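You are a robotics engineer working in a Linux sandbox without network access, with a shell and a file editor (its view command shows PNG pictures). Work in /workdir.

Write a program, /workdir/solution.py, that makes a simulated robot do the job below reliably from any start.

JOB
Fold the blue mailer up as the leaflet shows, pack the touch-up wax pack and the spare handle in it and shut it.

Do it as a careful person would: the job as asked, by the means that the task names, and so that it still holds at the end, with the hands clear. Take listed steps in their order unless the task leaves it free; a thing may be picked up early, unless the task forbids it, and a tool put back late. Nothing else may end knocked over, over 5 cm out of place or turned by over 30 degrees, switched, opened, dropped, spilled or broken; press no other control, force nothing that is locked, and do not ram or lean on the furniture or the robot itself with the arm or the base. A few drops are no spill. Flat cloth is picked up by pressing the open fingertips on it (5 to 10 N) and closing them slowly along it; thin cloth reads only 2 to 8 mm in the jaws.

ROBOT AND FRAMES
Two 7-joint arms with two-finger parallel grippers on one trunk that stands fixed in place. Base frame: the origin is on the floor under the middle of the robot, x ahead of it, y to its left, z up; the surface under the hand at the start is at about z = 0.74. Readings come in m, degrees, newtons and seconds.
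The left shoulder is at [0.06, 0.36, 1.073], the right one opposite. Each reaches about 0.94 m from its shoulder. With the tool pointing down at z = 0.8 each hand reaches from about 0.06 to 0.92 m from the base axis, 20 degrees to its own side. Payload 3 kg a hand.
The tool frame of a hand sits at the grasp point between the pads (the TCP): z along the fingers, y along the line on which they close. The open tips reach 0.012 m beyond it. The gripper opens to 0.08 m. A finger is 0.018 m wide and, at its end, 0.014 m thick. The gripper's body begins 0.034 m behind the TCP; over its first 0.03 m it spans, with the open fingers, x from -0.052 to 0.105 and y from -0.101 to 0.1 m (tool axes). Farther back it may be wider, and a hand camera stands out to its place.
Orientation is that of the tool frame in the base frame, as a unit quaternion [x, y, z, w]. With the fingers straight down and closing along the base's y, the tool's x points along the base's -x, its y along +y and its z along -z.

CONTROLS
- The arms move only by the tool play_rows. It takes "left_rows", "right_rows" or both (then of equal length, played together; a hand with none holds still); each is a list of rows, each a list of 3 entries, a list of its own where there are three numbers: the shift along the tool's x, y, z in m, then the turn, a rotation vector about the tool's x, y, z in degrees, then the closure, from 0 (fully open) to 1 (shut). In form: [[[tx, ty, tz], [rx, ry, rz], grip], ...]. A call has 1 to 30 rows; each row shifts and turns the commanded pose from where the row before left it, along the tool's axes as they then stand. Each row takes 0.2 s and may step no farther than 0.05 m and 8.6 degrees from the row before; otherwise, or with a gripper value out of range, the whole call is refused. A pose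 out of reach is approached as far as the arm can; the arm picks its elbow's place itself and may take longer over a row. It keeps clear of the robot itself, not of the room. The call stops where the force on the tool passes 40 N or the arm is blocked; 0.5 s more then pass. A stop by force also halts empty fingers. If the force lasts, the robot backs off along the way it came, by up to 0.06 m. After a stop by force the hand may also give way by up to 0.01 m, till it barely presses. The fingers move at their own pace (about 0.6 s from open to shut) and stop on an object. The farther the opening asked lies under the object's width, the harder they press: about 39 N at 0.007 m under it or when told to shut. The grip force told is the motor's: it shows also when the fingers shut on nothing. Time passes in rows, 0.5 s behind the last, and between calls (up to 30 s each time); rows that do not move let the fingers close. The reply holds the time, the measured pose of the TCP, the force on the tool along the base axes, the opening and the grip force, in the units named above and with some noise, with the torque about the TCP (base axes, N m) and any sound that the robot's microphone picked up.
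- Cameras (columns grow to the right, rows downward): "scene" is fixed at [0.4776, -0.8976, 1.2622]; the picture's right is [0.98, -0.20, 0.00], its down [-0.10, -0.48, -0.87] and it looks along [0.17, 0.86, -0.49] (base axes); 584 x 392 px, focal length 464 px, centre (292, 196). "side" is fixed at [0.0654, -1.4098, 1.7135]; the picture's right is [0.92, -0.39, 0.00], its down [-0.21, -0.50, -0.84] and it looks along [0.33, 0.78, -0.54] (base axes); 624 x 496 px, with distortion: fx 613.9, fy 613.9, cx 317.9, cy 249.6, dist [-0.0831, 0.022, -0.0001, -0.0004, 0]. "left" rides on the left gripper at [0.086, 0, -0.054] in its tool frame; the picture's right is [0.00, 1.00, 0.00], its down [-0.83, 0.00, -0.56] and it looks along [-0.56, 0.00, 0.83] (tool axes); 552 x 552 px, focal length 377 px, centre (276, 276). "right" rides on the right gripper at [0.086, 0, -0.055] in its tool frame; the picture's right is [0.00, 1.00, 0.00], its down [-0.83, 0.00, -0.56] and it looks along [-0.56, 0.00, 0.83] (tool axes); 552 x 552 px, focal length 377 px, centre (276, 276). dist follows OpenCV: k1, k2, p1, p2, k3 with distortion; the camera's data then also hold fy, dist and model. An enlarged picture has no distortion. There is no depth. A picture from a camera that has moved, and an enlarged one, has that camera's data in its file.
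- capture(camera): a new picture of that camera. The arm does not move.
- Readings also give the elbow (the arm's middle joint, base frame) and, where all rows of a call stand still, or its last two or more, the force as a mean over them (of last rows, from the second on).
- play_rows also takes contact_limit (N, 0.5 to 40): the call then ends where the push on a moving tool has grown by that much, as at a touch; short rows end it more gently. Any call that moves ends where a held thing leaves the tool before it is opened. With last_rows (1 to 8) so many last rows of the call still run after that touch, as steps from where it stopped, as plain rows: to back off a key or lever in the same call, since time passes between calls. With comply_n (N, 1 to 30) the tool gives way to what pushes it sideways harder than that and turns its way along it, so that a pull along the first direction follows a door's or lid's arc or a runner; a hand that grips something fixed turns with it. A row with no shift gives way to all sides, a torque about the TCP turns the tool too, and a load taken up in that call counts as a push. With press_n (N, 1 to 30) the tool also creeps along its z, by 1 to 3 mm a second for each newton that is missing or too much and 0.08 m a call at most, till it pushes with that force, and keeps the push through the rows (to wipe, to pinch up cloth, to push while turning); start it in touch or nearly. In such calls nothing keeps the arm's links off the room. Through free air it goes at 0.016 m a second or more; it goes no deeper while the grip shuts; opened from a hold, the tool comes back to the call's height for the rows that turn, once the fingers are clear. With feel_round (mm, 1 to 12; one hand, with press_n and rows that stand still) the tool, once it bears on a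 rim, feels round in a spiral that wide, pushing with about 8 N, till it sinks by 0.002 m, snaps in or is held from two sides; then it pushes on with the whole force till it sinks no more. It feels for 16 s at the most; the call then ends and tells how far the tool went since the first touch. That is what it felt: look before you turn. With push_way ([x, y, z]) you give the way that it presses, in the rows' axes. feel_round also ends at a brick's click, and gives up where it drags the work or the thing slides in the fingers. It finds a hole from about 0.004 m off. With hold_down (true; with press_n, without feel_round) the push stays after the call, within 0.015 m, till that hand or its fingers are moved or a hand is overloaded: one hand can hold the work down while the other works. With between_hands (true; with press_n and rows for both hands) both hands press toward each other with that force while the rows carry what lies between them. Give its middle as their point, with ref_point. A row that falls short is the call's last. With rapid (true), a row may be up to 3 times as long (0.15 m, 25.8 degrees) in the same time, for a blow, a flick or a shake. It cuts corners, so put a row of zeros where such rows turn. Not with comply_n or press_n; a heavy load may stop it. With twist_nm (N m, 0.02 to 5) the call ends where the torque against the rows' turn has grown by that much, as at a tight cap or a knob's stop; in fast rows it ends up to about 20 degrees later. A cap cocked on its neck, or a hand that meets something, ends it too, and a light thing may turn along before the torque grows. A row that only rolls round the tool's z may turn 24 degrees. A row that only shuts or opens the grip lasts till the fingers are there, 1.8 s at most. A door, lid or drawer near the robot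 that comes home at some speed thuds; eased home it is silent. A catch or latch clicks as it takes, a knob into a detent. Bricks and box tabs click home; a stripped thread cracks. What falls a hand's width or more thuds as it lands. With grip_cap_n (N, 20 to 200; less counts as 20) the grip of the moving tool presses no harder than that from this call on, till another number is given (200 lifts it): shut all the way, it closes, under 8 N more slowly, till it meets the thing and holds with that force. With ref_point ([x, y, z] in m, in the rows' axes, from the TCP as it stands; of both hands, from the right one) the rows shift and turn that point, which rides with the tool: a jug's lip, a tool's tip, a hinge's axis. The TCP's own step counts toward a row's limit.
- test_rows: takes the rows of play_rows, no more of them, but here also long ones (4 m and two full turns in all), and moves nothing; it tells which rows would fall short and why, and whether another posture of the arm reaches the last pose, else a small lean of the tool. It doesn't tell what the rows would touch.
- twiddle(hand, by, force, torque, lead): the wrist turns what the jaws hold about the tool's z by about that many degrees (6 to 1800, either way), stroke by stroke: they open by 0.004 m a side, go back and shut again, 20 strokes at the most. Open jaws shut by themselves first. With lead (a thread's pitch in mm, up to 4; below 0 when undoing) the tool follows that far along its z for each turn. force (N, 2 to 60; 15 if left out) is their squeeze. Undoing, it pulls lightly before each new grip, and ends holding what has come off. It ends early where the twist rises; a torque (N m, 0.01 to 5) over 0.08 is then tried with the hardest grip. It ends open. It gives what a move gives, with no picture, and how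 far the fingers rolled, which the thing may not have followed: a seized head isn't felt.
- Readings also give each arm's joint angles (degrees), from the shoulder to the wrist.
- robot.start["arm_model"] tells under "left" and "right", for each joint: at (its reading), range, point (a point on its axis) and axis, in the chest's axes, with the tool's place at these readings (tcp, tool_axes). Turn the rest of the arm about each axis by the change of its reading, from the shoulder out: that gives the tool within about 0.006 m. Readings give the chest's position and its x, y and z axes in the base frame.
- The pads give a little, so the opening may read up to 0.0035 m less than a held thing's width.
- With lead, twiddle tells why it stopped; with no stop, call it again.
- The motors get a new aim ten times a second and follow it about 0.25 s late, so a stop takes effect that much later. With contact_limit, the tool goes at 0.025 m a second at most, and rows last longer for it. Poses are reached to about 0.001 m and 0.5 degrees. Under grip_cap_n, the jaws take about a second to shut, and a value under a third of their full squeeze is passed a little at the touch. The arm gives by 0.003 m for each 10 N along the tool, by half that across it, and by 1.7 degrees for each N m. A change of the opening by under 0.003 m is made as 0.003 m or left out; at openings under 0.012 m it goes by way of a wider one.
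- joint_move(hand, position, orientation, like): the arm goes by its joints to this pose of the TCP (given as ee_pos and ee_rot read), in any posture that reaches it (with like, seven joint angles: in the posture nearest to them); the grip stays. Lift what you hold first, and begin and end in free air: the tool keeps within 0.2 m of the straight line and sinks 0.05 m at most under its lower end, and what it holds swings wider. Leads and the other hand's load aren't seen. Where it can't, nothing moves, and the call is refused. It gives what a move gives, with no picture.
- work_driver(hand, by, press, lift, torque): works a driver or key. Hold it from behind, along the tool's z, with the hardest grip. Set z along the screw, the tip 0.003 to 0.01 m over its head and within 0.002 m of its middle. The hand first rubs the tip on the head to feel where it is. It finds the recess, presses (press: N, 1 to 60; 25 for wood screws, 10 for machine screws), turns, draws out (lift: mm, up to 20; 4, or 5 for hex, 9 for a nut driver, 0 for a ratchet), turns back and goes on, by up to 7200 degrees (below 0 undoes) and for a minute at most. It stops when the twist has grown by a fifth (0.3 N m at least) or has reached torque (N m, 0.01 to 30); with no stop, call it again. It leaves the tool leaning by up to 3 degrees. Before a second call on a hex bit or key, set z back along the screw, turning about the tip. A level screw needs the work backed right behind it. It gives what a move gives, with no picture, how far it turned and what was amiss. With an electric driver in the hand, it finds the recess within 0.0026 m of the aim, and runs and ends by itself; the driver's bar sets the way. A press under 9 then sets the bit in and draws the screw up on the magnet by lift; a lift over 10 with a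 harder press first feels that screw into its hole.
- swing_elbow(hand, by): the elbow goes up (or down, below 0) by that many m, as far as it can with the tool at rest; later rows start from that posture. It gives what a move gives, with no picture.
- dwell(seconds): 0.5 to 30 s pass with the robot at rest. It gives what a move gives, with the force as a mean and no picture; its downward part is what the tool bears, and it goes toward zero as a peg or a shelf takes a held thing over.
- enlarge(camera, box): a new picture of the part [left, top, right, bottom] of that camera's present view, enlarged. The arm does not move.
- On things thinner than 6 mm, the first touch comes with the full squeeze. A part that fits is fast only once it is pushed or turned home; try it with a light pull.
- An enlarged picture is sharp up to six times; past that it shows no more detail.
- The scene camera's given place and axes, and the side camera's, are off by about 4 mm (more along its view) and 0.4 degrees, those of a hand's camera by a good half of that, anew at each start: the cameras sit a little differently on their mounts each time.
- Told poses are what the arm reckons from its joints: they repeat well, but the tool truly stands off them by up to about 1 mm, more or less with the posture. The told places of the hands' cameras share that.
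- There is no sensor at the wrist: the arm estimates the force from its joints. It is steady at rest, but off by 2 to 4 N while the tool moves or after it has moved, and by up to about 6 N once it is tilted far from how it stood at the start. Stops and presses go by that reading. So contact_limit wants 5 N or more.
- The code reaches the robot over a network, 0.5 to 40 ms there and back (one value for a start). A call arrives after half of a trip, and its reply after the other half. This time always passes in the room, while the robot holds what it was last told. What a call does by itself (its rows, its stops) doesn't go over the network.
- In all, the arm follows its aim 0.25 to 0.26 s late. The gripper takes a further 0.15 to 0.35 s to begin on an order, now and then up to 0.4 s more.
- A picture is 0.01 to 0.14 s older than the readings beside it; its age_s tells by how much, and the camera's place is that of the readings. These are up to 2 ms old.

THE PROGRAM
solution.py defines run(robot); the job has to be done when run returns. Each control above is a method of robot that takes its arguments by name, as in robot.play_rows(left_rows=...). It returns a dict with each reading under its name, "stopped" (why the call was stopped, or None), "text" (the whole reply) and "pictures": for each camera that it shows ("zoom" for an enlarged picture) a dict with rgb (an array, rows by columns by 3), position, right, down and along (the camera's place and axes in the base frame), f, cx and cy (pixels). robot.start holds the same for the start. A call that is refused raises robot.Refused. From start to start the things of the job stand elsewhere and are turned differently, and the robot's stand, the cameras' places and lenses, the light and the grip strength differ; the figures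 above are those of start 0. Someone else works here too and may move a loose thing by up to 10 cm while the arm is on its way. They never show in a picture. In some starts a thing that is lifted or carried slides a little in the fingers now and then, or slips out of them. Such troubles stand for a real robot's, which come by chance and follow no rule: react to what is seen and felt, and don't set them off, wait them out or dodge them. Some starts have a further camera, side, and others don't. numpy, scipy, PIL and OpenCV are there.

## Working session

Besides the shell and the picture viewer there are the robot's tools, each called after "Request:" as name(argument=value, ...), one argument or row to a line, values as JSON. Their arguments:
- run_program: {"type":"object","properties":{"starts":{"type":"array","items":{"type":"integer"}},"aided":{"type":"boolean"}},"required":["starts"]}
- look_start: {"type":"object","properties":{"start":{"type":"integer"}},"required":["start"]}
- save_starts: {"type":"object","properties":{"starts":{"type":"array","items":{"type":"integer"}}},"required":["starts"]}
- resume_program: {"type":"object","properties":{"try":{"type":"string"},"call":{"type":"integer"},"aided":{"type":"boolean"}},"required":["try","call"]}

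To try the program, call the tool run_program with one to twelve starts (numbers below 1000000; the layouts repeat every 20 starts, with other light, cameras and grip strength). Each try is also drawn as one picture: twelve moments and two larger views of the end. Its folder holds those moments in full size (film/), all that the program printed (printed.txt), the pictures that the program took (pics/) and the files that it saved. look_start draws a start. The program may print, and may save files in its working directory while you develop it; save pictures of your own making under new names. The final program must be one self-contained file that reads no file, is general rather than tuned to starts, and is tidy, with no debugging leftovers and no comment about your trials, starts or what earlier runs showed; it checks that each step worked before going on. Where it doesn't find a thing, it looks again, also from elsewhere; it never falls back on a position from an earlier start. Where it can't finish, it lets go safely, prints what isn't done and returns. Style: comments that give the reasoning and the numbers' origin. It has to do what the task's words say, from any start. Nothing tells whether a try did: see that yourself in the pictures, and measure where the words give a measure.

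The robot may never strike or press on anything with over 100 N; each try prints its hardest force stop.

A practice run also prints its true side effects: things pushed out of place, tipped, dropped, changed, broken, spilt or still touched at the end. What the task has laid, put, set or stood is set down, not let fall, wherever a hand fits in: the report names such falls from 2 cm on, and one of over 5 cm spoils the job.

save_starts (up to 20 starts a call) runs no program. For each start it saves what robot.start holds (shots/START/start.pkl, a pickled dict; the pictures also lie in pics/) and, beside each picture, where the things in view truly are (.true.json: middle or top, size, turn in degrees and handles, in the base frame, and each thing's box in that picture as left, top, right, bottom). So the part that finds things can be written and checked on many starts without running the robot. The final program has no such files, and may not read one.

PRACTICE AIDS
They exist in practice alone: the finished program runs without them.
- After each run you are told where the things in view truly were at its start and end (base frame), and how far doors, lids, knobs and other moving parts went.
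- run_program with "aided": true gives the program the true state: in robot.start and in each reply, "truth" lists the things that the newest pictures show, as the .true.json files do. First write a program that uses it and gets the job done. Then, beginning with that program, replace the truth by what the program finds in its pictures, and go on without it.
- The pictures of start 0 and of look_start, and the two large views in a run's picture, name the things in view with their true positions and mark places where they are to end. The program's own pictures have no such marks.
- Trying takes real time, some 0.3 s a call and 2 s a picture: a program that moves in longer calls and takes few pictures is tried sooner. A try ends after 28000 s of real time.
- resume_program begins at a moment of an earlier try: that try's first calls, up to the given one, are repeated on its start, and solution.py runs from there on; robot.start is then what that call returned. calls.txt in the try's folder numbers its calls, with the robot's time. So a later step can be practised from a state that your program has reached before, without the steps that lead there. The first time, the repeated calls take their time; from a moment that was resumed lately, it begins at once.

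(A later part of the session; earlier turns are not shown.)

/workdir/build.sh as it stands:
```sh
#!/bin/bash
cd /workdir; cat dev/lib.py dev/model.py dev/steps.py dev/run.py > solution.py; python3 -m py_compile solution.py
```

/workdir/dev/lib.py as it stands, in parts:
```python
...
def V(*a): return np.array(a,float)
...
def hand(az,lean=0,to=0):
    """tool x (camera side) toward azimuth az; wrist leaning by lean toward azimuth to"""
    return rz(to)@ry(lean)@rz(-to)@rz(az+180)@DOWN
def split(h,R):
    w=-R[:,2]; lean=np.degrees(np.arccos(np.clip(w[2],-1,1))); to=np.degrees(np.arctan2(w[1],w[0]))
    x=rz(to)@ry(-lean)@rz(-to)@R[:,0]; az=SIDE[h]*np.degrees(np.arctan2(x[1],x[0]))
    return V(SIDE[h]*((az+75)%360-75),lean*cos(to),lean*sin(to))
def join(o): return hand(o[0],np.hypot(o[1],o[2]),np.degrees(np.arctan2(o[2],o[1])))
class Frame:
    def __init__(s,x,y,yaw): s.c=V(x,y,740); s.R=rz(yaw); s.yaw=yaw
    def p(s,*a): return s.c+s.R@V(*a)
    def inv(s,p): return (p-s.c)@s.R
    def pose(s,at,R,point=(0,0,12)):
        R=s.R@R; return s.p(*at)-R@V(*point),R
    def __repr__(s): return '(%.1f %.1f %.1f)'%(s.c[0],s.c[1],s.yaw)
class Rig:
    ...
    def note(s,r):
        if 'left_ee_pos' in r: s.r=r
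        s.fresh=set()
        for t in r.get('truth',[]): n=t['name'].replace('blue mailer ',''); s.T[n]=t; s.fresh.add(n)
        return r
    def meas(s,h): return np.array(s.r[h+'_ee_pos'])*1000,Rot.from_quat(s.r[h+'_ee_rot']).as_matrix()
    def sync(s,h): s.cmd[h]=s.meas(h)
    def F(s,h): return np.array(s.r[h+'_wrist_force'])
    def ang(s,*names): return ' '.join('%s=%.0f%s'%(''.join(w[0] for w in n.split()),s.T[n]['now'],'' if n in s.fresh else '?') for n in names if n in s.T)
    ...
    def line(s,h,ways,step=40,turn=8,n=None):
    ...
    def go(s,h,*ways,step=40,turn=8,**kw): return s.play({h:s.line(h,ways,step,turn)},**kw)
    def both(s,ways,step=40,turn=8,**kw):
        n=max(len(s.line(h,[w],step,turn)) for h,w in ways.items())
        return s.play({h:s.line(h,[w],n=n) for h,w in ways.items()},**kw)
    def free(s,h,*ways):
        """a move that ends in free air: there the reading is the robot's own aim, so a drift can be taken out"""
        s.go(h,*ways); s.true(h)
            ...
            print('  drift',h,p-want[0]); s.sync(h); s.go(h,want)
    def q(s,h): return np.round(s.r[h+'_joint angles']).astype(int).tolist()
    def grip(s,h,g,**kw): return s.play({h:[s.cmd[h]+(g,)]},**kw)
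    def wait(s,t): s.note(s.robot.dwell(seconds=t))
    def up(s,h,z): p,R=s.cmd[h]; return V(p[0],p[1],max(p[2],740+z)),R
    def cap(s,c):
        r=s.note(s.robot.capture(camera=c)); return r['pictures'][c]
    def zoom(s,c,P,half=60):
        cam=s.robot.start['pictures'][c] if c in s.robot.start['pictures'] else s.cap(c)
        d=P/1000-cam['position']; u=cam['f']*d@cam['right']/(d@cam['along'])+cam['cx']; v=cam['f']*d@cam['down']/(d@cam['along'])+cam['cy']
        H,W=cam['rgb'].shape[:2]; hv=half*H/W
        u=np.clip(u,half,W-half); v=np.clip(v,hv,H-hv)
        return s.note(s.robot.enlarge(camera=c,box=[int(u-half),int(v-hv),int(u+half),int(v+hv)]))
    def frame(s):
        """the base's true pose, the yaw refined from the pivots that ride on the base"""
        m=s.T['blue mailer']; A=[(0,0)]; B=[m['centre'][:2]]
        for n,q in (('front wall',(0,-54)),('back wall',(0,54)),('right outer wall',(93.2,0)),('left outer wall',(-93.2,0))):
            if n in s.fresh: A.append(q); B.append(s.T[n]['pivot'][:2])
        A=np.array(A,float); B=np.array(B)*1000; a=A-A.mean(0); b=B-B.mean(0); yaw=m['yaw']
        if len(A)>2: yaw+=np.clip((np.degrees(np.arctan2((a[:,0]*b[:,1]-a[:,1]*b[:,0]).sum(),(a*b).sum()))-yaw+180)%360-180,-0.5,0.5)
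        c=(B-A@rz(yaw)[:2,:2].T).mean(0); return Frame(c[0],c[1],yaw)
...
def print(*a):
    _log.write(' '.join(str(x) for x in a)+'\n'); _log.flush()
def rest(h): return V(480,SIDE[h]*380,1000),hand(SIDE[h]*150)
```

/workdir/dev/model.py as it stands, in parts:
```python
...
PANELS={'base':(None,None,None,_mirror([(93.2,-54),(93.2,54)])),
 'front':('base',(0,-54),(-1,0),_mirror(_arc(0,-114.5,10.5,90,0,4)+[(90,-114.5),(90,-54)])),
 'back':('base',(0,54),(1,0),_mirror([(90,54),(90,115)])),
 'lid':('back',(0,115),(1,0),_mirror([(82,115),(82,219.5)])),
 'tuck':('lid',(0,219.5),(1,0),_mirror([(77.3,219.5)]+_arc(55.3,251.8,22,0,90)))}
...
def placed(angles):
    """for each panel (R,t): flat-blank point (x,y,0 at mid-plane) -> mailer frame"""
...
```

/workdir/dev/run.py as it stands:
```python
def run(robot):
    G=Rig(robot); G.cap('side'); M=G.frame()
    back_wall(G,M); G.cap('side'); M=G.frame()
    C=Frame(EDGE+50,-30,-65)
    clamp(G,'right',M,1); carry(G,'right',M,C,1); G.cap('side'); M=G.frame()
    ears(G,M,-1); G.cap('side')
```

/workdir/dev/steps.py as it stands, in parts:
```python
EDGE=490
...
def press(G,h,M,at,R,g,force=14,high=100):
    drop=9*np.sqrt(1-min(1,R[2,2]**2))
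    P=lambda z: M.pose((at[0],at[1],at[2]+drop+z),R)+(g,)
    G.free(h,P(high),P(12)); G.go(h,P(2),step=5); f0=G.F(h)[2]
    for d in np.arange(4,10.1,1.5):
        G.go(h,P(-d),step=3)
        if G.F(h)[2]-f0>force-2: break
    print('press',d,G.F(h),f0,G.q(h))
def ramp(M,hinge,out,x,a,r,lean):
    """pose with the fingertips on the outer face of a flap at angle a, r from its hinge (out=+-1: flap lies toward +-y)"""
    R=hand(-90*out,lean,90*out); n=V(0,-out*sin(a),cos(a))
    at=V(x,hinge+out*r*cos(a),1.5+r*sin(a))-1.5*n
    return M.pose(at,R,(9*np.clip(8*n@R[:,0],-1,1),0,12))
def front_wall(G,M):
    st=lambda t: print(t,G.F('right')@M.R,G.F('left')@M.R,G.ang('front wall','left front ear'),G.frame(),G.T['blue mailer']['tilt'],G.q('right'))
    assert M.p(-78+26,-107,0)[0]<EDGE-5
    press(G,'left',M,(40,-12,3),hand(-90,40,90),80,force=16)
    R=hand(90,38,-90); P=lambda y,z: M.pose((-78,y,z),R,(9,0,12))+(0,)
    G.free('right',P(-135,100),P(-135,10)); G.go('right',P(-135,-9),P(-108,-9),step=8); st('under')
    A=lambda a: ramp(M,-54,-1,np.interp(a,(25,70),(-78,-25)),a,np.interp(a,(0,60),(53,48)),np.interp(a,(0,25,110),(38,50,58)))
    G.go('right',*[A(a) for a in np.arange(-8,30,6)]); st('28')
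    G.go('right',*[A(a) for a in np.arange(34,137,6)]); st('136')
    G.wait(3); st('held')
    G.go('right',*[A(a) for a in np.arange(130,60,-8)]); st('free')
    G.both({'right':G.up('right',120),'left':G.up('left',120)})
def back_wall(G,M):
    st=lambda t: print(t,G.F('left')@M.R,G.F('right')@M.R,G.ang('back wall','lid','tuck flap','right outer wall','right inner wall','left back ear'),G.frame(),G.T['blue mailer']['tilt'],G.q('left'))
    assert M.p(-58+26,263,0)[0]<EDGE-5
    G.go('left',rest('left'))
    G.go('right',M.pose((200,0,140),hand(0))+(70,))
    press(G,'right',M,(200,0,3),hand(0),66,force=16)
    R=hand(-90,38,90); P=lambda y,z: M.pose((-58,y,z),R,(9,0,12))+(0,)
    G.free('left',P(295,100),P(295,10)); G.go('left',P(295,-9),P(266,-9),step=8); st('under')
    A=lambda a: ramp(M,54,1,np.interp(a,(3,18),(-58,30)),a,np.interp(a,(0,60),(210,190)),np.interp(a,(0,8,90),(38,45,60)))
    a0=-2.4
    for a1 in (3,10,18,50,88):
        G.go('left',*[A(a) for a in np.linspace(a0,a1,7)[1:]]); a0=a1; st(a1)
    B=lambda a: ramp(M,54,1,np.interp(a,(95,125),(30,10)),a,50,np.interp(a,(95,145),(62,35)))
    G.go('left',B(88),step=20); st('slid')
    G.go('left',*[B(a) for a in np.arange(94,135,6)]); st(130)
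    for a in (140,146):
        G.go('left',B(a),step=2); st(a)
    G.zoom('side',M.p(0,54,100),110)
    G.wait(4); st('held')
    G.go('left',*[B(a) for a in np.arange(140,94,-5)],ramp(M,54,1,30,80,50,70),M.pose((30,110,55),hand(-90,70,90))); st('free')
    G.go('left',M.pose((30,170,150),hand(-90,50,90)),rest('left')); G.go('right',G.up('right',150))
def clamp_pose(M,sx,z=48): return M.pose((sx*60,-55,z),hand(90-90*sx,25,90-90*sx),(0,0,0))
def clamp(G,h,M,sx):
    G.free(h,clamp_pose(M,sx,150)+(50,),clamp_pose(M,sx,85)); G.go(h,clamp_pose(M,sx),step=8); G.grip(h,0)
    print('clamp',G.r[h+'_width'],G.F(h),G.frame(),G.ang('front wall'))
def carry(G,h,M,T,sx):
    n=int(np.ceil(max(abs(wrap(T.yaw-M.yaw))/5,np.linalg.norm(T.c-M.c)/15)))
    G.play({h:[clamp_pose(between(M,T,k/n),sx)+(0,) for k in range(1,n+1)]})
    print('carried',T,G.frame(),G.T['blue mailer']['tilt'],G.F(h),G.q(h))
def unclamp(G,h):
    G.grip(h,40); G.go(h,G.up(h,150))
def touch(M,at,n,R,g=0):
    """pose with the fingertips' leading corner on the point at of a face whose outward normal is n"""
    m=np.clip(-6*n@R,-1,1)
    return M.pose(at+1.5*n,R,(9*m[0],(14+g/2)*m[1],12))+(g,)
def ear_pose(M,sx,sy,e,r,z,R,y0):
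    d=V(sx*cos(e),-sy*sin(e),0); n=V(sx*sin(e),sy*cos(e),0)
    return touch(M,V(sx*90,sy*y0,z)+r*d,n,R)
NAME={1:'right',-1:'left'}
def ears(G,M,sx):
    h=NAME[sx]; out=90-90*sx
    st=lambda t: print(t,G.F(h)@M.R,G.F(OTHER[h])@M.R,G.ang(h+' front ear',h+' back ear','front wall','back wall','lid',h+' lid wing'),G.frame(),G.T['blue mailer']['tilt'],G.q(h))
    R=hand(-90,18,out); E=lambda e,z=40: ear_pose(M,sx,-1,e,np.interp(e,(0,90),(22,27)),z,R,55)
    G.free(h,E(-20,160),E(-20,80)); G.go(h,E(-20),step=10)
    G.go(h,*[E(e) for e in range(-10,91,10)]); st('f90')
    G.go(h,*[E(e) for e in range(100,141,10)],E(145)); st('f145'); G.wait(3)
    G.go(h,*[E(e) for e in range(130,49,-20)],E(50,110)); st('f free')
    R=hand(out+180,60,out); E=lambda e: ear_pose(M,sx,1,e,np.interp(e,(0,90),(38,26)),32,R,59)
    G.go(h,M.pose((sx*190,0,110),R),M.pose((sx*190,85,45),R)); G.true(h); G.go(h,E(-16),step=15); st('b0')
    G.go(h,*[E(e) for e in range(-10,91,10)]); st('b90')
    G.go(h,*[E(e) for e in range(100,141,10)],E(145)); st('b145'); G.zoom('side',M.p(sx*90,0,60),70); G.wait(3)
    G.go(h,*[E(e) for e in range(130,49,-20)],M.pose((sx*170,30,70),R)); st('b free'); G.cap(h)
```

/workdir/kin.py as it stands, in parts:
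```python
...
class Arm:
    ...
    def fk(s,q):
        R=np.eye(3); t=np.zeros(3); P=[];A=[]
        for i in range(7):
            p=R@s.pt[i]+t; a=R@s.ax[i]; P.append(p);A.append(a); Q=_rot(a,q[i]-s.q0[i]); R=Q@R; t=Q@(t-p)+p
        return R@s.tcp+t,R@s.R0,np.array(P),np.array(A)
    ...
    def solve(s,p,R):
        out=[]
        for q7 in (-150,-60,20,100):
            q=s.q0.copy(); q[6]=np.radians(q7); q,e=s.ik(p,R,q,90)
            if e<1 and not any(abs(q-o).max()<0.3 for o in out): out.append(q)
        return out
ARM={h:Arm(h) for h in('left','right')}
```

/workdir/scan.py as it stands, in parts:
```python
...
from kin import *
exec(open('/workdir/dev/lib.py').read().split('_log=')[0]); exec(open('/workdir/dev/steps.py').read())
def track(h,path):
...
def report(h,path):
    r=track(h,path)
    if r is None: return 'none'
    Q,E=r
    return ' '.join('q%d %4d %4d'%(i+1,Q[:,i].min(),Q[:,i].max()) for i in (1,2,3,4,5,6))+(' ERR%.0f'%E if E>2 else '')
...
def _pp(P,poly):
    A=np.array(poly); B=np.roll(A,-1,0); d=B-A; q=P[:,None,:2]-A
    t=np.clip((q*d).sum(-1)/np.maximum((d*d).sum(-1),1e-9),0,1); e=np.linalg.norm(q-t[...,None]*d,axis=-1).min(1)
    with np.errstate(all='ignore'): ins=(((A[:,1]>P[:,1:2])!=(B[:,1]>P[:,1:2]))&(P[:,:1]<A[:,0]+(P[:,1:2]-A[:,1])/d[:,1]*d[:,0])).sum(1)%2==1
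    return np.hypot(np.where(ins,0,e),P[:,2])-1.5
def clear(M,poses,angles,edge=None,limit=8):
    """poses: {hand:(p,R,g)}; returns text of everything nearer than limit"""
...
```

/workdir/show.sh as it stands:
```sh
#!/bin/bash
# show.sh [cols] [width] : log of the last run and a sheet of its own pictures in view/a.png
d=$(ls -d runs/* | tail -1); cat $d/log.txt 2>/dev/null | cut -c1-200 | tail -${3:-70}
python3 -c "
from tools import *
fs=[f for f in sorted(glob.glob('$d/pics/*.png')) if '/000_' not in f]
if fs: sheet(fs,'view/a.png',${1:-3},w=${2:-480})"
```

```bash
cd /workdir && python3 - <<'EOF'
s=open('dev/steps.py').read()
s=s.replace("M.pose((sx*60,-55,z)","M.pose((sx*68,-55,z)")
s=s.replace("def touch(M,at,n,R,g=0):","def touch(M,at,n,R,g=0,hw=14):").replace("(14+g/2)*m[1]","(hw+g/2)*m[1]")
s=s.replace("def ear_pose(M,sx,sy,e,r,z,R,y0):","def ear_pose(M,sx,sy,e,r,z,R,y0,hw=14):").replace("+r*d,n,R)","+r*d,n,R,0,hw)")
s=s.replace("R=hand(-90,18,out); E=lambda e,z=40: ear_pose(M,sx,-1,e,np.interp(e,(0,90),(22,27)),z,R,55)","R=hand(-90,6,out); E=lambda e,z=42: ear_pose(M,sx,-1,e,np.interp(e,(0,90),(22,27)),z,R,55,16)")
s=s.replace("R=hand(out+180,60,out); E=lambda e: ear_pose(M,sx,1,e,np.interp(e,(0,90),(38,26)),32,R,59)","R=hand(out+180,70,out); E=lambda e: ear_pose(M,sx,1,e,np.interp(e,(0,90),(36,26)),np.interp(e,(45,100),(44,35)),hand(out+180,np.interp(e,(45,100),(70,60)),out),59)")
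open('dev/steps.py','w').write(s)
from scan import *
import re
for E in (440,490):
  M=Frame(E+50,60,-65); sx=-1; out=180
  hold=clamp_pose(M,1)+(3,); print(report('right',[hold]))
  def show(t,p,ang):
    if E==490: print(t,re.sub(r'r\.f./front -?\d+; ','',clear(M,{'right':hold,'left':p},{'front':89,'back':83,'lid':5,**ang},E,limit=6)))
  R=hand(-90,6,out); path=[]
  for e in (0,90,120,145):
    p=ear_pose(M,sx,-1,e,np.interp(e,(0,90),(22,27)),42,R,55,16); show(e,p,{('front ear',sx):e}); path.append(p)
  print(report('left',path)); path=[]
  for e in (-16,0,20,45,70,90,120,145):
    p=ear_pose(M,sx,1,e,np.interp(e,(0,90),(36,26)),np.interp(e,(45,100),(44,35)),hand(out+180,np.interp(e,(45,100),(70,60)),out),59); show(e,p,{('front ear',sx):85,('back ear',sx):max(e,0)}); path.append(p)
  print(report('left',path))
EOF
sed -i 's/C=Frame(EDGE+50,-30,-65)/C=Frame(EDGE+50,60,-65)/' dev/run.py; ./build.sh
```

```text
q2   27   27 q3    9    9 q4  128  128 q5   48   48 q6   27   27 q7 -123 -123
q2   13   17 q3    0    4 q4  150  157 q5   23   25 q6    3    7 q7   34   38
q2   27   29 q3    5   11 q4  141  144 q5  110  124 q6   50   64 q7    3    8
q2   32   32 q3    8    8 q4  120  120 q5   42   42 q6   31   31 q7 -120 -120
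0 r.f+/front ear+ 5; r.f-/front ear+ 5; l.f+/front ear- 0; l.f-/front 4; l.f-/front ear- -0; L.body-R.box 56
90 r.f+/front ear+ 5; r.f-/front ear+ 5; l.f-/front ear- 0; L.body-R.box 51
120 r.f+/front ear+ 5; r.f-/front ear+ 5; l.f-/front ear- 0; L.body-R.box 38
145 r.f+/front ear+ 5; r.f-/front ear+ 5; l.f-/front ear- 0; L.body-R.box 29
q2   16   21 q3    0    2 q4  142  150 q5   17   18 q6    7   11 q7   36   39
-16 r.f+/front ear+ 5; r.f-/front ear+ 5; L.f+-R.body 189
0 r.f+/front ear+ 5; r.f-/front ear+ 5; l.f+/back ear- -1; L.f+-R.body 192
20 r.f+/front ear+ 5; r.f-/front ear+ 5; l.f+/back ear- -1; l.box/inner- 5; L.f+-R.body 192
45 r.f+/front ear+ 5; r.f-/front ear+ 5; l.f+/back ear- -0; l.box/inner- 3; l.box/TABLE 6; L.f+-R.box 183
70 r.f+/front ear+ 5; r.f-/front ear+ 5; l.f+/back ear- 0; l.f-/back ear- 5; l.box/inner- 5; l.cam/wing- 2; L.f+-R.f- 172
90 r.f+/front ear+ 5; r.f-/front ear+ 5; l.f+/back ear- -0; l.f-/back ear- -0; L.f+-R.f- 158
120 r.f+/front ear+ 5; r.f-/front ear+ 5; l.f+/front ear- 6; l.f-/back ear- -1; L.cam-R.box 140
145 r.f+/front ear+ 5; r.f-/front ear+ 5; l.f-/back ear- -1; l.body/wing- 5; L.cam-R.box 134
q2   30   33 q3    6   10 q4  133  136 q5  108  119 q6   47   62 q7    8   12
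```

Request:
resume_program(
  try="025_start19",
  call=24,
  aided=true,
)

```text
start 19: the program ran to its end; ended at 138 s after 43 calls; force stops 0; side effects: spares box front is still touched; picture: runs/026_start19/film.png
truly, at the start (base frame, m): blue mailer middle [0.681, -0.153, 0.741], turned 5.0 degrees; touch-up wax pack middle [0.759, -0.361, 0.749], turned -13.0 degrees; blue mailer inside top [0.681, -0.149, 0.743], turned 5.0 degrees; spare handle middle [0.811, 0.333, 0.749], turned 105.0 degrees; blue mailer tuck flap middle [0.658, 0.093, 0.741], turned to -0.0 degrees (shut 90.0, open 0.0); blue mailer lid middle [0.665, 0.014, 0.741], turned to -0.0 degrees (shut 90.0, open 0.0); blue mailer left front ear middle [0.576, -0.246, 0.741], turned to -0.0 degrees (shut 90.0, open 0.0); blue mailer right lid wing middle [0.769, 0.024, 0.741], turned to 0.0 degrees (shut 90.0, open 0.0); blue mailer left lid wing middle [0.561, 0.004, 0.741], turned to 0.0 degrees (shut 90.0, open 0.0); blue mailer left wall top middle [0.524, -0.168, 0.741], turned to -0.0 degrees (shut 90.0, open 0.0); blue mailer left inner wall middle [0.491, -0.171, 0.741], turned to -0.0 degrees (shut 90.0, open 0.0); blue mailer front wall middle [0.689, -0.237, 0.741], turned to 0.0 degrees (shut 90.0, open 0.0); blue mailer left outer wall middle [0.558, -0.164, 0.741], turned to -0.0 degrees (shut 90.0, open 0.0); blue mailer back wall middle [0.673, -0.068, 0.741], turned to -0.0 degrees (shut 90.0, open 0.0); blue mailer right back ear middle [0.786, -0.059, 0.741], turned to 0.0 degrees (shut 90.0, open 0.0); blue mailer left back ear middle [0.56, -0.081, 0.741], turned to 0.0 degrees (shut 90.0, open 0.0)
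truly, at the end (base frame, m): blue mailer middle [0.539, 0.059, 0.742], turned -65.0 degrees; touch-up wax pack middle [0.759, -0.361, 0.749], turned -13.0 degrees; blue mailer inside top [0.543, 0.061, 0.743], turned -65.0 degrees; spare handle middle [0.811, 0.333, 0.749], turned 105.0 degrees; blue mailer right front ear middle [0.538, -0.067, 0.771], turned to -0.1 degrees (shut 90.0, open 0.0); blue mailer front wall middle [0.49, 0.036, 0.772], turned to 89.9 degrees (shut 90.0, open 0.0); blue mailer right outer wall middle [0.592, -0.053, 0.742], turned to 0.4 degrees (shut 90.0, open 0.0); blue mailer right wall top middle [0.606, -0.084, 0.742], turned to -0.1 degrees (shut 90.0, open 0.0); blue mailer left inner wall middle [0.458, 0.232, 0.742], turned to -0.0 degrees (shut 90.0, open 0.0); blue mailer left wall top middle [0.472, 0.202, 0.742], turned to 0.1 degrees (shut 90.0, open 0.0); blue mailer left front ear middle [0.472, 0.131, 0.771], turned to 81.1 degrees (shut 90.0, open 0.0); blue mailer left outer wall middle [0.487, 0.171, 0.742], turned to 0.0 degrees (shut 90.0, open 0.0); blue mailer left lid wing middle [0.581, 0.194, 0.819], turned to -1.3 degrees (shut 90.0, open 0.0); blue mailer right inner wall middle [0.62, -0.114, 0.742], turned to 0.1 degrees (shut 90.0, open 0.0); blue mailer right back ear middle [0.66, -0.01, 0.754], turned to 0.9 degrees (shut 90.0, open 0.0); blue mailer left back ear middle [0.564, 0.196, 0.754], turned to 0.0 degrees (shut 90.0, open 0.0)
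truly, parts that move: blue mailer tuck flap turns from 90 (shut) to 0 (open) degrees: -0 at the start, -14.4 to 3.8 on the way, -14.3 at the end; blue mailer lid turns from 90 (shut) to 0 (open) degrees: -0 at the start, -0 to 137.2 on the way, 80.4 at the end; blue mailer left front ear turns from 90 (shut) to 0 (open) degrees: -0 at the start, -0.2 to 142.8 on the way, 81.1 at the end; blue mailer right lid wing turns from 90 (shut) to 0 (open) degrees: 0 at the start, -1.2 to 0.1 on the way, -1.2 at the end; blue mailer left lid wing turns from 90 (shut) to 0 (open) degrees: 0 at the start, -4.9 to 0 on the way, -1.3 at the end; blue mailer left wall top turns from 90 (shut) to 0 (open) degrees: -0 at the start, -0 to 0.1 on the way, 0.1 at the end; blue mailer left inner wall turns from 90 (shut) to 0 (open) degrees: -0 at the start, -0 to -0 on the way, -0 at the end; blue mailer front wall turns from 90 (shut) to 0 (open) degrees: 0 at the start, 0 to 134.3 on the way, 89.9 at the end
```

```bash
cd /workdir && ./show.sh 3 560
```

```text
  drift right [0.  0.4 1.8]
press 8.5 [-6.1 -2.7 17.4] 1.2 [18, 60, 10, 74, -12, 47, -153]
under [-0.2  1.4  0.3] [-3.9 -0.8 16.5] bw=0 l=0 tf=0 row=-0 riw=0 lbe=0 (530.2 -58.7 3.5) 0 [-8, 30, 20, 141, 87, 27, 18]
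3 [ 0.7  0.8 -1.1] [-2.7 -0.9 16.2] bw=3 l=3 tf=0 row=-0 riw=0 lbe=0 (530.7 -59.0 3.7) 0 [-10, 27, 20, 143, 86, 31, 19]
10 [-0.7 -0.5 -1.5] [-2.5 -1.8 16.7] bw=6 l=6 tf=2 row=1 riw=0 lbe=0 (531.0 -59.9 3.5) 2 [-11, 27, 19, 138, 79, 37, 25]
18 [-0.3  1.1 -0.1] [-1.2 -0.6 15.3] bw=11 l=10 tf=3 row=2 riw=1 lbe=0 (531.2 -59.7 3.6) 4 [-10, 27, 18, 132, 74, 40, 33]
50 [-0.1  0.4 -1.5] [-2.1 -0.6 16.1] bw=39 l=13 tf=4 row=0 riw=2 lbe=0 (531.2 -59.7 3.6) 3 [-8, 18, 23, 133, 77, 45, 41]
88 [-1.2 10.9 -4.1] [ 0.8 -0.  11.6] bw=73 l=7 tf=-5 row=2 riw=-0 lbe=0 (538.0 -97.4 14.7) 5 [-22, 26, 49, 126, 80, 34, 45]
slid [2.  3.4 4.7] [ 2.8 -3.  14.9] bw=14 l=114 tf=-14 row=0 riw=0 lbe=0 (538.0 -99.3 15.0) 0 [-16, 49, 43, 118, 85, 29, 24]
130 [2.6 4.7 3.5] [-1.5 -1.2 15.6] bw=13 l=134 tf=-14 row=-0 riw=0 lbe=0 (543.4 -123.0 22.1) 0 [1, 43, 37, 117, 76, 13, 45]
140 [1.2 6.9 5.7] [ 0.7 -1.7 15. ] bw=16 l=136 tf=-14 row=0 riw=0 lbe=0 (546.0 -129.6 24.2) 0 [2, 44, 38, 118, 58, 8, 63]
146 [-3.5  7.5  7.4] [ 1.1 -3.  15. ] bw=14 l=137 tf=-14 row=0 riw=0 lbe=0 (549.9 -137.0 26.7) 0 [8, 42, 33, 117, 55, 9, 70]
held [-2.9  7.1  7. ] [ 0.7 -2.8 15. ] bw=14 l=137 tf=-14 row=0 riw=0 lbe=0 (550.2 -137.4 26.5) 0 [8, 42, 33, 117, 55, 9, 70]
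free [ 2.3 -0.7 -0.5] [ 1.1 -2.7 14.5] bw=24 l=82 tf=-14 row=0 riw=0 lbe=0 (549.8 -136.4 26.4) 0 [-41, 65, 60, 124, 62, 21, 28]
clamp 0.0029 [-1.5 -1.4  2.6] (549.6 -135.8 26.1) fw=90
carried (540.0 60.0 -65.0) (538.6 58.8 -64.9) 0 [ 0.2 -0.2  0.6] [14, 33, 18, 122, 33, 28, -115]
f90 [-1.1 -1.5 -0.4] [0.5 1.5 1.7] lfe=84 lbe=0 fw=89 bw=25? l=80? llw=-1 (542.1 58.6 -66.5) 0 [-84, -43, 120, 139, 79, 39, -2]
f145 [-1.1  1.5 -0.4] [ 2.2 -0.9  2. ] lfe=142 lbe=0 fw=90 bw=25? l=80? llw=-1 (539.2 58.7 -65.0) 0 [-107, -28, 143, 139, 58, 22, 11]
f free [ 1.1  0.  -0.4] [ 0.6 -1.5  0.8] lfe=81 lbe=0? fw=90 bw=26 l=80? llw=-1 (539.2 58.8 -64.9) 0 [-86, -12, 119, 151, 36, 22, 25]
  REACH ['left hand out of reach, approached as far as the arm can: row 1 (row 1: joint 2, 7 at its end (1 is at the shoulder); short by 0.003 m and 7.0 degrees)']
  SHORT left 121 79 [-69.2, -98.7, 106.7, 164.7, 157.4, 115.3, -208.5]
```

```bash
cd /workdir
cat >> scan.py <<'EOF'
def armclear(M,h,pose,angles):
    r=track(h,[pose])
    if r is None: return 'noIK'
    _,_,P,A=ARM[h].fk(np.radians(r[0][0])); P=P*1000; w=P[5]; e=P[3]
    j7=pose[0]-pose[1][:,2]*210
    S=np.array([w+(e-w)*t for t in np.linspace(0,1,12)]+[w+A[5]*60,w-A[5]*60,(w+j7)/2,j7]); Q=M.inv(S)
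    b=min((_pp((Q-t)@R,PANELS[n][3]).min()-62,str(n)) for n,(R,t) in placed(angles).items())
    return 'arm/%s %.0f'%(b[1],b[0])
EOF
python3 - <<'EOF'
from scan import *
import re
for E in (440,540):
  for yaw,d,y0 in ((37,160,150),(35,155,100)):
    M=Frame(E+d,y0,yaw); print('==',E,yaw,y0)
    hold=M.pose((-172,-12,3),hand(180))+(44,); print('fingers in',[round(M.p(-172,-12+k,0)[0]-E) for k in(-29,29)],'ramp out',round(M.p(-58+26,266,0)[0]-E),report('right',[hold]))
    path=[M.pose((-58,295,z),hand(-90,38,90),(9,0,12)) for z in (100,40,-9)]
    for a in (-2.4,10,30,50,70,88): path.append(ramp(M,54,1,np.interp(a,(5,40),(-58,-40)),a,np.interp(a,(0,60),(210,190)),np.interp(a,(0,8,90),(38,45,60))))
    for r in (150,100): path.append(ramp(M,54,1,-40,88,r,62))
    for a in (88,110,130,146):
        p=ramp(M,54,1,-40,a,50,np.interp(a,(95,145),(62,40))); path.append(p)
        if E==440 and yaw==37: print(a,clear(M,{'right':hold,'left':p+(0,)},{'front':76,'back':a,'lid':5},E,limit=10),armclear(M,'right',hold,{'back':a,'lid':5}),armclear(M,'left',p,{'back':a,'lid':5}))
    print(report('left',path))
    for x in (-35,35):
      print('clamp',x,[report('right',[F.pose((x,-55,48),hand(0),(0,0,0))]) for F in (Frame(E+35,-60,3),M,Frame(640,0,-90))])
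EOF
```

```text
== 440 37 150
fingers in [47, 12] ramp out -26 q2   36   36 q3   -2   -2 q4  120  120 q5    3    3 q6   23   23 q7    4    4
88 r.f+/outer- 7; r.f+/top- 1; r.f+/inner- 0; r.f+/TABLE 3; r.f-/outer- 7; r.f-/top- 1; r.f-/inner- 0; r.f-/TABLE 3; r.body/wing- 9; l.f+/back 0; l.f+/lid 9; l.f-/back 0; l.f-/lid 9; L.body-R.body 8 arm/('wing', -1) 49 arm/tuck 99
110 r.f+/outer- 7; r.f+/top- 1; r.f+/inner- 0; r.f+/TABLE 3; r.f-/outer- 7; r.f-/top- 1; r.f-/inner- 0; r.f-/TABLE 3; r.body/wing- 9; r.box/wing- 8; r.link/wing- 2; l.f+/back -0; l.f+/lid 10; l.f-/back -0; l.f-/lid 10; L.body-R.body 5 arm/('wing', -1) 39 arm/tuck 138
130 r.f+/outer- 7; r.f+/top- 1; r.f+/inner- 0; r.f+/TABLE 3; r.f-/outer- 7; r.f-/top- 1; r.f-/inner- 0; r.f-/TABLE 3; r.box/wing- -1; l.f+/back -0; l.f+/lid 5; l.f-/back -0; l.f-/lid 5; L.body-R.body 2 arm/('wing', -1) 67 arm/('wing', -1) 158
146 r.f+/outer- 7; r.f+/top- 1; r.f+/inner- 0; r.f+/TABLE 3; r.f-/outer- 7; r.f-/top- 1; r.f-/inner- 0; r.f-/TABLE 3; r.box/wing- 3; l.f+/back -0; l.f+/lid 1; l.f-/back -0; l.f-/lid 1; L.body-R.body 2 arm/('wing', -1) 101 arm/('outer', -1) 153
q2   -7   29 q3   -5    8 q4  126  169 q5   95  132 q6   18   51 q7    1   31
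clamp -35 ['q2   20   20 q3   10   10 q4  144  144 q5  -12  -12 q6   15   15 q7 -141 -141', 'q2   52   52 q3   22   22 q4   86   86 q5  -25  -25 q6   46   46 q7 -164 -164', 'q2   41   41 q3    0    0 q4  101  101 q5    0    0 q6   36   36 q7  -52  -52']
clamp 35 ['q2   26   26 q3   10   10 q4  132  132 q5  -12  -12 q6   21   21 q7 -145 -145', 'q2   65   65 q3   20   20 q4   59   59 q5  -21  -21 q6   58   58 q7 -169 -169', 'q2   36   36 q3    0    0 q4  111  111 q5    0    0 q6   32   32 q7  -58  -58']
== 440 35 100
fingers in [38, 4] ramp out -24 q2   32   32 q3   -2   -2 q4  128  128 q5    4    4 q6   19   19 q7    3    3
q2   -6   31 q3   -5    7 q4  122  169 q5  103  136 q6   16   50 q7    1   30
clamp -35 ['q2   20   20 q3   10   10 q4  144  144 q5  -12  -12 q6   15   15 q7 -141 -141', 'q2   46   46 q3   23   23 q4   97   97 q5  -26  -26 q6   41   41 q7 -163 -163', 'q2   41   41 q3    0    0 q4  101  101 q5    0    0 q6   36   36 q7  -52  -52']
clamp 35 ['q2   26   26 q3   10   10 q4  132  132 q5  -12  -12 q6   21   21 q7 -145 -145', 'q2   58   58 q3   22   22 q4   75   75 q5  -24  -24 q6   51   51 q7 -166 -166', 'q2   36   36 q3    0    0 q4  111  111 q5    0    0 q6   32   32 q7  -58  -58']
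== 540 37 150
fingers in [47, 12] ramp out -26 q2   44   44 q3   -4   -4 q4  102  102 q5    5    5 q6   32   32 q7   -2   -2
q2    5   38 q3   -1    8 q4  110  153 q5   92  124 q6   16   45 q7   13   48
clamp -35 ['q2   28   28 q3   11   11 q4  127  127 q5  -13  -13 q6   24   24 q7 -147 -147', 'q2   69   69 q3   21   21 q4   52   52 q5  -22  -22 q6   61   61 q7 -174 -174', 'q2   41   41 q3    0    0 q4  101  101 q5    0    0 q6   36   36 q7  -52  -52']
clamp 35 ['q2   36   36 q3   11   11 q4  113  113 q5  -13  -13 q6   31   31 q7 -149 -149', 'none', 'q2   36   36 q3    0    0 q4  111  111 q5    0    0 q6   32   32 q7  -58  -58']
== 540 35 100
fingers in [38, 4] ramp out -24 q2   40   40 q3   -4   -4 q4  110  110 q5    6    6 q6   28   28 q7   -3   -3
q2    5   40 q3    0    8 q4  107  153 q5   97  127 q6   14   43 q7   13   50
clamp -35 ['q2   28   28 q3   11   11 q4  127  127 q5  -13  -13 q6   24   24 q7 -147 -147', 'q2   61   61 q3   24   24 q4   70   70 q5  -27  -27 q6   54   54 q7 -170 -170', 'q2   41   41 q3    0    0 q4  101  101 q5    0    0 q6   36   36 q7  -52  -52']
clamp 35 ['q2   36   36 q3   11   11 q4  113  113 q5  -13  -13 q6   31   31 q7 -149 -149', 'none', 'q2   36   36 q3    0    0 q4  111  111 q5    0    0 q6   32   32 q7  -58  -58']
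```

```bash
cd /workdir
python3 - <<'EOF'
s=open('dev/lib.py').read()
s=s.replace("def rest(h): return V(480,SIDE[h]*380,1000),hand(SIDE[h]*150)","def rest(h,az=None): return V(560,SIDE[h]*400,1020),hand(SIDE[h]*150 if az is None else az)")
s=s.replace("""    def q(s,h)""","""    def home(s,h,az=None):
        \"\"\"from a pose in free air: up, out to the side, and back into the plain elbow-up posture\"\"\"
        p,R=rest(h,az); s.go(h,(p,hand(split(h,s.cmd[h][1])[0])))
        a=split(h,R)[0]*SIDE[h]
        if abs(s.q(h)[2])<10: return s.free(h,(p,R))
        print('  reset',h,s.q(h))
        s.note(s.robot.joint_move(hand=h,position=(p/1000).tolist(),orientation=Rot.from_matrix(R).as_quat().tolist(),like=[0,5,0,120,0,55,Q7(h,a)]))
        s.sync(h); print('   ->',s.q(h),s.meas(h)[0]-p)
    def q(s,h)""")
s=s.replace("class Frame:","def Q7(h,a): return a-150\nclass Frame:")
open('dev/lib.py','w').write(s)
from scan import *
for h in SIDE:
    print(h,[(a,np.degrees(ARM[h].solve(rest(h)[0]/1000,hand(SIDE[h]*a))[0]).round().tolist()) for a in (0,90,180)])
EOF
```

```text
Traceback (most recent call last):
  File "<stdin>", line 16, in <module>
NameError: name 'rest' is not defined. Did you mean: 'press'?
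```

```bash
cd /workdir && python3 - <<'EOF'
s=open('dev/lib.py').read()
i=s.index('def rest('); line=s[i:]; s=s[:i]
s=s.replace("class Frame:",line.strip()+"\nclass Frame:")
open('dev/lib.py','w').write(s)
from scan import *
for h in SIDE:
    print(h,[(a,np.degrees(ARM[h].solve(rest(h)[0]/1000,hand(SIDE[h]*a))[0]).round().astype(int).tolist()) for a in (0,90,180)])
EOF
```

```text
left [(0, [5, -4, -9, 132, -1, 53, -184]), (90, [-4, -4, -1, 132, 0, 53, -95]), (180, [-4, -4, 0, 132, 0, 53, -5])]
right [(0, [4, -4, -8, 132, -1, 53, -184]), (90, [-3, -4, -1, 132, 0, 53, -94]), (180, [-3, -4, -2, 132, 0, 53, -4])]
```

```bash
cd /workdir && python3 - <<'EOF'
s=open('dev/lib.py').read()
s=s.replace("return a-150","return a-184").replace("V(560,SIDE[h]*400,1020)","V(620,SIDE[h]*390,1000)").replace("like=[0,5,0,120,0,55","like=[-3,8,0,122,0,50")
open('dev/lib.py','w').write(s)
s=open('dev/steps.py').read()
i=s.index('def back_wall'); j=s.index('def clamp_pose')
s=s[:i]+'''def back_lift(G,M):
    st=lambda t: print(t,G.F('left')@M.R,G.F('right')@M.R,G.ang('back wall','lid','tuck flap'),G.frame(),G.T['blue mailer']['tilt'],G.q('left'))
    assert M.p(-58+26,263,0)[0]<EDGE-5
    G.home('left',270)
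    press(G,'right',M,(35,-12,3),hand(-90,8,-90),80,force=17)
    R=hand(-90,38,90); P=lambda y,z: M.pose((-58,y,z),R,(9,0,12))+(0,)
    G.free('left',P(295,100),P(295,10)); G.go('left',P(295,-9),P(266,-9),step=8)
    A=lambda a,r=None: ramp(M,54,1,-58,a,r or np.interp(a,(0,60),(210,190)),np.interp(a,(0,8,90),(38,45,60)))
    G.go('left',*[A(a) for a in np.r_[0:12:2,12:65:4]]); st(64)
    G.go('left',*[A(a) for a in np.arange(56,15,-8)],A(16,250)); st('free')
    G.both({'right':G.up('right',130),'left':G.up('left',200)})
def back_wall(G,M):
    st=lambda t: print(t,G.F('left')@M.R,G.F('right')@M.R,G.ang('back wall','lid','tuck flap','left outer wall','left back ear'),G.frame(),G.T['blue mailer']['tilt'],G.q('left'))
    G.go('right',M.pose((-60,-120,200),hand(-90)),M.pose((-195,0,160),hand(180))+(66,))
    press(G,'right',M,(-195,0,3),hand(180),66,force=20)
    x=-35; A=lambda a,r=None: ramp(M,54,1,x,a,r or np.interp(a,(20,60),(203,190)),np.interp(a,(8,90),(45,60)))+(0,)
    G.free('left',M.pose((x,330,150),hand(-90,40,90))+(0,),A(16,250)); G.go('left',A(16),step=20); st('under')
    G.go('left',*[A(a) for a in np.arange(20,90,4)]); st(88)
    B=lambda a: ramp(M,54,1,x,a,50,np.interp(a,(95,145),(62,42)))
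    G.go('left',B(88),step=20); st('slid')
    G.go('left',*[B(a) for a in np.arange(94,135,6)]); st(130)
    for a in (140,146):
        G.go('left',B(a),step=2); st(a)
    G.zoom('side',M.p(0,54,100),110)
    G.wait(4); st('held')
    G.go('left',*[B(a) for a in np.arange(140,94,-5)],ramp(M,54,1,x,80,50,70),M.pose((x,110,55),hand(-90,70,90))); st('free')
    G.go('left',M.pose((x,190,150),hand(-90,50,90))); G.go('right',G.up('right',150))
'''+s[j:]
s=s.replace("""def clamp_pose(M,sx,z=48): return M.pose((sx*68,-55,z),hand(90-90*sx,25,90-90*sx),(0,0,0))""",
"""def clamp_pose(M,sx,z=48):
    x,lean=sx; out=90-90*np.sign(x); return M.pose((x,-55,z),hand(out,lean,out),(0,0,0))""")
open('dev/steps.py','w').write(s)
EOF
cat > dev/run.py <<'EOF'
def run(robot):
    G=Rig(robot); G.cap('side'); M=G.frame()
    back_lift(G,M); G.cap('side'); M=G.frame(); G.home('left',270)
    B=Frame(EDGE+215,-100,10); k=(35,0)
    clamp(G,'right',M,k); carry(G,'right',M,B,k); unclamp(G,'right'); G.cap('side'); M=G.frame()
    back_wall(G,M); G.home('left',180); G.cap('side'); M=G.frame()
    G.go('right',M.pose((-120,-170,180),hand(-90)),M.pose((35,-120,180),hand(0)))
    E=Frame(640,0,-90)
    clamp(G,'right',M,k); carry(G,'right',M,E,k); unclamp(G,'right'); G.cap('side'); M=G.frame()
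    clamp(G,'right',M,(62,25)); ears(G,M,-1); G.cap('side')
EOF
./build.sh
```

```text
(no output)
```

Request:
resume_program(
  try="025_start19",
  call=24,
  aided=true,
)

```text
start 19: the program ran to its end; ended at 186 s after 77 calls; force stops 0; side effects: spares box front is still touched; picture: runs/027_start19/film.png
truly, at the start (base frame, m): blue mailer middle [0.681, -0.153, 0.741], turned 5.0 degrees; touch-up wax pack middle [0.759, -0.361, 0.749], turned -13.0 degrees; blue mailer inside top [0.681, -0.149, 0.743], turned 5.0 degrees; spare handle middle [0.811, 0.333, 0.749], turned 105.0 degrees; blue mailer tuck flap middle [0.658, 0.093, 0.741], turned to -0.0 degrees (shut 90.0, open 0.0); blue mailer lid middle [0.665, 0.014, 0.741], turned to -0.0 degrees (shut 90.0, open 0.0); blue mailer left front ear middle [0.576, -0.246, 0.741], turned to -0.0 degrees (shut 90.0, open 0.0); blue mailer right lid wing middle [0.769, 0.024, 0.741], turned to 0.0 degrees (shut 90.0, open 0.0); blue mailer left lid wing middle [0.561, 0.004, 0.741], turned to 0.0 degrees (shut 90.0, open 0.0); blue mailer left wall top middle [0.524, -0.168, 0.741], turned to -0.0 degrees (shut 90.0, open 0.0); blue mailer left inner wall middle [0.491, -0.171, 0.741], turned to -0.0 degrees (shut 90.0, open 0.0); blue mailer front wall middle [0.689, -0.237, 0.741], turned to 0.0 degrees (shut 90.0, open 0.0); blue mailer left outer wall middle [0.558, -0.164, 0.741], turned to -0.0 degrees (shut 90.0, open 0.0); blue mailer back wall middle [0.673, -0.068, 0.741], turned to -0.0 degrees (shut 90.0, open 0.0); blue mailer right back ear middle [0.786, -0.059, 0.741], turned to 0.0 degrees (shut 90.0, open 0.0); blue mailer left back ear middle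 [0.56, -0.081, 0.741], turned to 0.0 degrees (shut 90.0, open 0.0)
truly, at the end (base frame, m): blue mailer middle [0.637, -0.002, 0.742], turned -90.0 degrees; touch-up wax pack middle [0.759, -0.361, 0.749], turned -13.0 degrees; blue mailer inside top [0.641, -0.002, 0.743], turned -90.0 degrees; spare handle middle [0.811, 0.333, 0.749], turned 105.0 degrees; blue mailer right front ear middle [0.584, -0.116, 0.771], turned to -0.2 degrees (shut 90.0, open 0.0); blue mailer front wall middle [0.583, -0.003, 0.772], turned to 89.8 degrees (shut 90.0, open 0.0); blue mailer left inner wall middle [0.636, 0.189, 0.742], turned to 0.2 degrees (shut 90.0, open 0.0); blue mailer left wall top middle [0.636, 0.156, 0.742], turned to -0.2 degrees (shut 90.0, open 0.0); blue mailer left back ear middle [0.676, 0.098, 0.775], turned to 64.8 degrees (shut 90.0, open 0.0); blue mailer right outer wall middle [0.638, -0.126, 0.742], turned to 0.0 degrees (shut 90.0, open 0.0); blue mailer left outer wall middle [0.637, 0.122, 0.742], turned to 0.0 degrees (shut 90.0, open 0.0); blue mailer left lid wing middle [0.695, 0.096, 0.856], turned to 44.8 degrees (shut 90.0, open 0.0); blue mailer left front ear middle [0.606, 0.093, 0.771], turned to 75.7 degrees (shut 90.0, open 0.0); blue mailer right wall top middle [0.638, -0.16, 0.742], turned to -0.0 degrees (shut 90.0, open 0.0); blue mailer right back ear middle [0.698, -0.116, 0.77], turned to -1.1 degrees (shut 90.0, open 0.0); blue mailer back wall middle [0.698, -0.002, 0.771], turned to 77.8 degrees (shut 90.0, open 0.0)
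truly, parts that move: blue mailer tuck flap turns from 90 (shut) to 0 (open) degrees: -0 at the start, -0 to 3.9 on the way, 1 at the end; blue mailer lid turns from 90 (shut) to 0 (open) degrees: -0 at the start, -0 to 16.3 on the way, 3.2 at the end; blue mailer left front ear turns from 90 (shut) to 0 (open) degrees: -0 at the start, -0.2 to 134.2 on the way, 75.7 at the end; blue mailer right lid wing turns from 90 (shut) to 0 (open) degrees: 0 at the start, 0 to 0.1 on the way, 0.1 at the end; blue mailer left lid wing turns from 90 (shut) to 0 (open) degrees: 0 at the start, 0 to 81.7 on the way, 44.8 at the end; blue mailer left wall top turns from 90 (shut) to 0 (open) degrees: -0 at the start, -0.4 to 0.3 on the way, -0.2 at the end; blue mailer left inner wall turns from 90 (shut) to 0 (open) degrees: -0 at the start, -0.2 to 0.5 on the way, 0.2 at the end; blue mailer front wall turns from 90 (shut) to 0 (open) degrees: 0 at the start, 0 to 90.2 on the way, 89.8 at the end
```

```bash
cd /workdir && ./show.sh 3 560
```

```text
  drift left [ 1.8 -0.3 -1. ]
press 8.5 [-5.8 -1.7 16.9] -0.4 [25, 37, 5, 120, 12, 20, -76]
64 [ 1.2  0.2 -1.9] [-5.7 -1.9 17.6] bw=52 l=16 tf=4 (530.0 -58.8 3.3) 0 [4, 5, 19, 146, 92, 46, 36]
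free [ 0.5 -0.9 -1.4] [-4.8 -1.9 16.1] bw=20 l=4 tf=1 (530.0 -58.8 3.3) 0 [-5, 16, 8, 148, 80, 45, 23]
clamp 0.0029 [0.7 0.  0.3] (530.0 -56.8 3.3) fw=78
carried (705.0 -100.0 10.0) (705.0 -100.8 9.8) 11 [-0.7  1.5 -0.2] [9, 53, 10, 82, -10, 47, -167]
  drift right [0.8 1.2 1.1]
press 8.5 [-6.2 -4.1 20.5] 0.9 [33, 30, -5, 133, 8, 17, 11]
under [ 1.  -0.4 -1.1] [-6.2 -2.3 19.8] bw=18 l=3 tf=1 low=-0 lbe=0 (705.2 -101.3 9.8) 0 [-11, 38, 26, 118, 70, 30, 44]
88 [ 0.8  0.7 -1. ] [-6.5 -2.2 20.5] bw=78 l=13 tf=1 low=-0 lbe=0 (706.0 -102.1 9.8) 0 [-2, 36, 35, 105, 77, 30, 55]
slid [ 0.8  1.8 -0.9] [-6.  -2.7 20.5] bw=81 l=4 tf=1 low=-0 lbe=0 (706.0 -102.9 9.4) 0 [-1, 56, 34, 96, 83, 28, 37]
130 [ 1.   2.7 -2.4] [-4.6 -1.7 20.1] bw=124 l=4 tf=1 low=-1 lbe=0 (706.5 -104.6 8.9) 0 [14, 54, 24, 91, 68, 21, 61]
140 [-0.4  2.6 -1. ] [-3.8 -2.1 19.9] bw=134 l=5 tf=1 low=-0 lbe=-0 (707.0 -105.0 8.6) 0 [19, 54, 19, 89, 63, 21, 70]
146 [1.6 4.1 0.4] [-2.2 -3.4 19.1] bw=137 l=5 tf=1 low=-0 lbe=-2 (707.6 -107.7 8.1) 0 [22, 54, 16, 88, 60, 21, 74]
held [2.1 3.2 0. ] [-2.  -3.3 18.9] bw=137 l=5 tf=1 low=-0 lbe=-4 (707.6 -107.7 8.1) 0 [22, 54, 16, 88, 60, 21, 74]
free [ 1.7 -1.7 -1.4] [-1.6 -3.9 18. ] bw=78 l=4 tf=1 low=0 lbe=-1 (707.6 -107.3 7.9) 0 [-12, 55, 38, 103, 86, 36, 28]
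clamp 0.0029 [1.  0.1 1.3] (708.0 -107.6 8.4) fw=90
carried (640.0 0.0 -90.0) (638.8 -0.2 -89.8) 0 [1.6 0.9 0.8] [43, 37, -11, 111, 12, 33, -66]
clamp 0.0029 [1.  0.4 2.1] (637.8 -2.4 -89.6) fw=90
f90 [-0.3 -2.  -1.4] [0.7 1.  1.9] lfe=80 lbe=-1 fw=89 bw=70 l=3? llw=0 (639.2 -3.6 -90.8) 0 [7, 36, 17, 116, -9, 28, 28]
f145 [-1.5  0.5  0.2] [ 0.7 -0.3  1.5] lfe=134 lbe=-1 fw=90 bw=70 l=3? llw=0 (637.2 -2.4 -89.6) 0 [9, 37, 16, 114, -9, 28, 30]
f free [ 0.4  0.5 -0.8] [0.5 0.2 2.3] lfe=76 lbe=-1 fw=90 bw=70 l=3? llw=0 (637.2 -2.4 -89.6) 0 [3, 24, 20, 122, -5, 32, 25]
b0 [-0.4  1.7 -1.8] [0.2 0.9 1.4] lfe=76 lbe=2 fw=90 bw=70 l=3? llw=0 (637.2 -2.4 -89.6) 0 [-23, 64, 37, 89, 51, 51, 48]
b90 [-6.9  1.6  5.6] [ 7.4 -2.1  1.8] lfe=76 lbe=71 fw=90 bw=91 l=3? llw=18 (639.2 -7.2 -91.5) 0 [-22, 58, 38, 100, 54, 41, 45]
b145 [-2.7 -0.3  3.4] [ 4.4 -0.5  3.4] lfe=76 lbe=115 fw=90 bw=82 l=3? llw=81 (641.0 -7.2 -92.5) 0 [-19, 58, 38, 101, 54, 37, 46]
b free [ 1.1  0.6 -1.7] [ 0.7 -0.4  0.2] lfe=76 lbe=65 fw=90 bw=78 l=3? llw=45 (637.2 -2.6 -89.6) 0 [-32, 54, 38, 104, 54, 52, 41]
```

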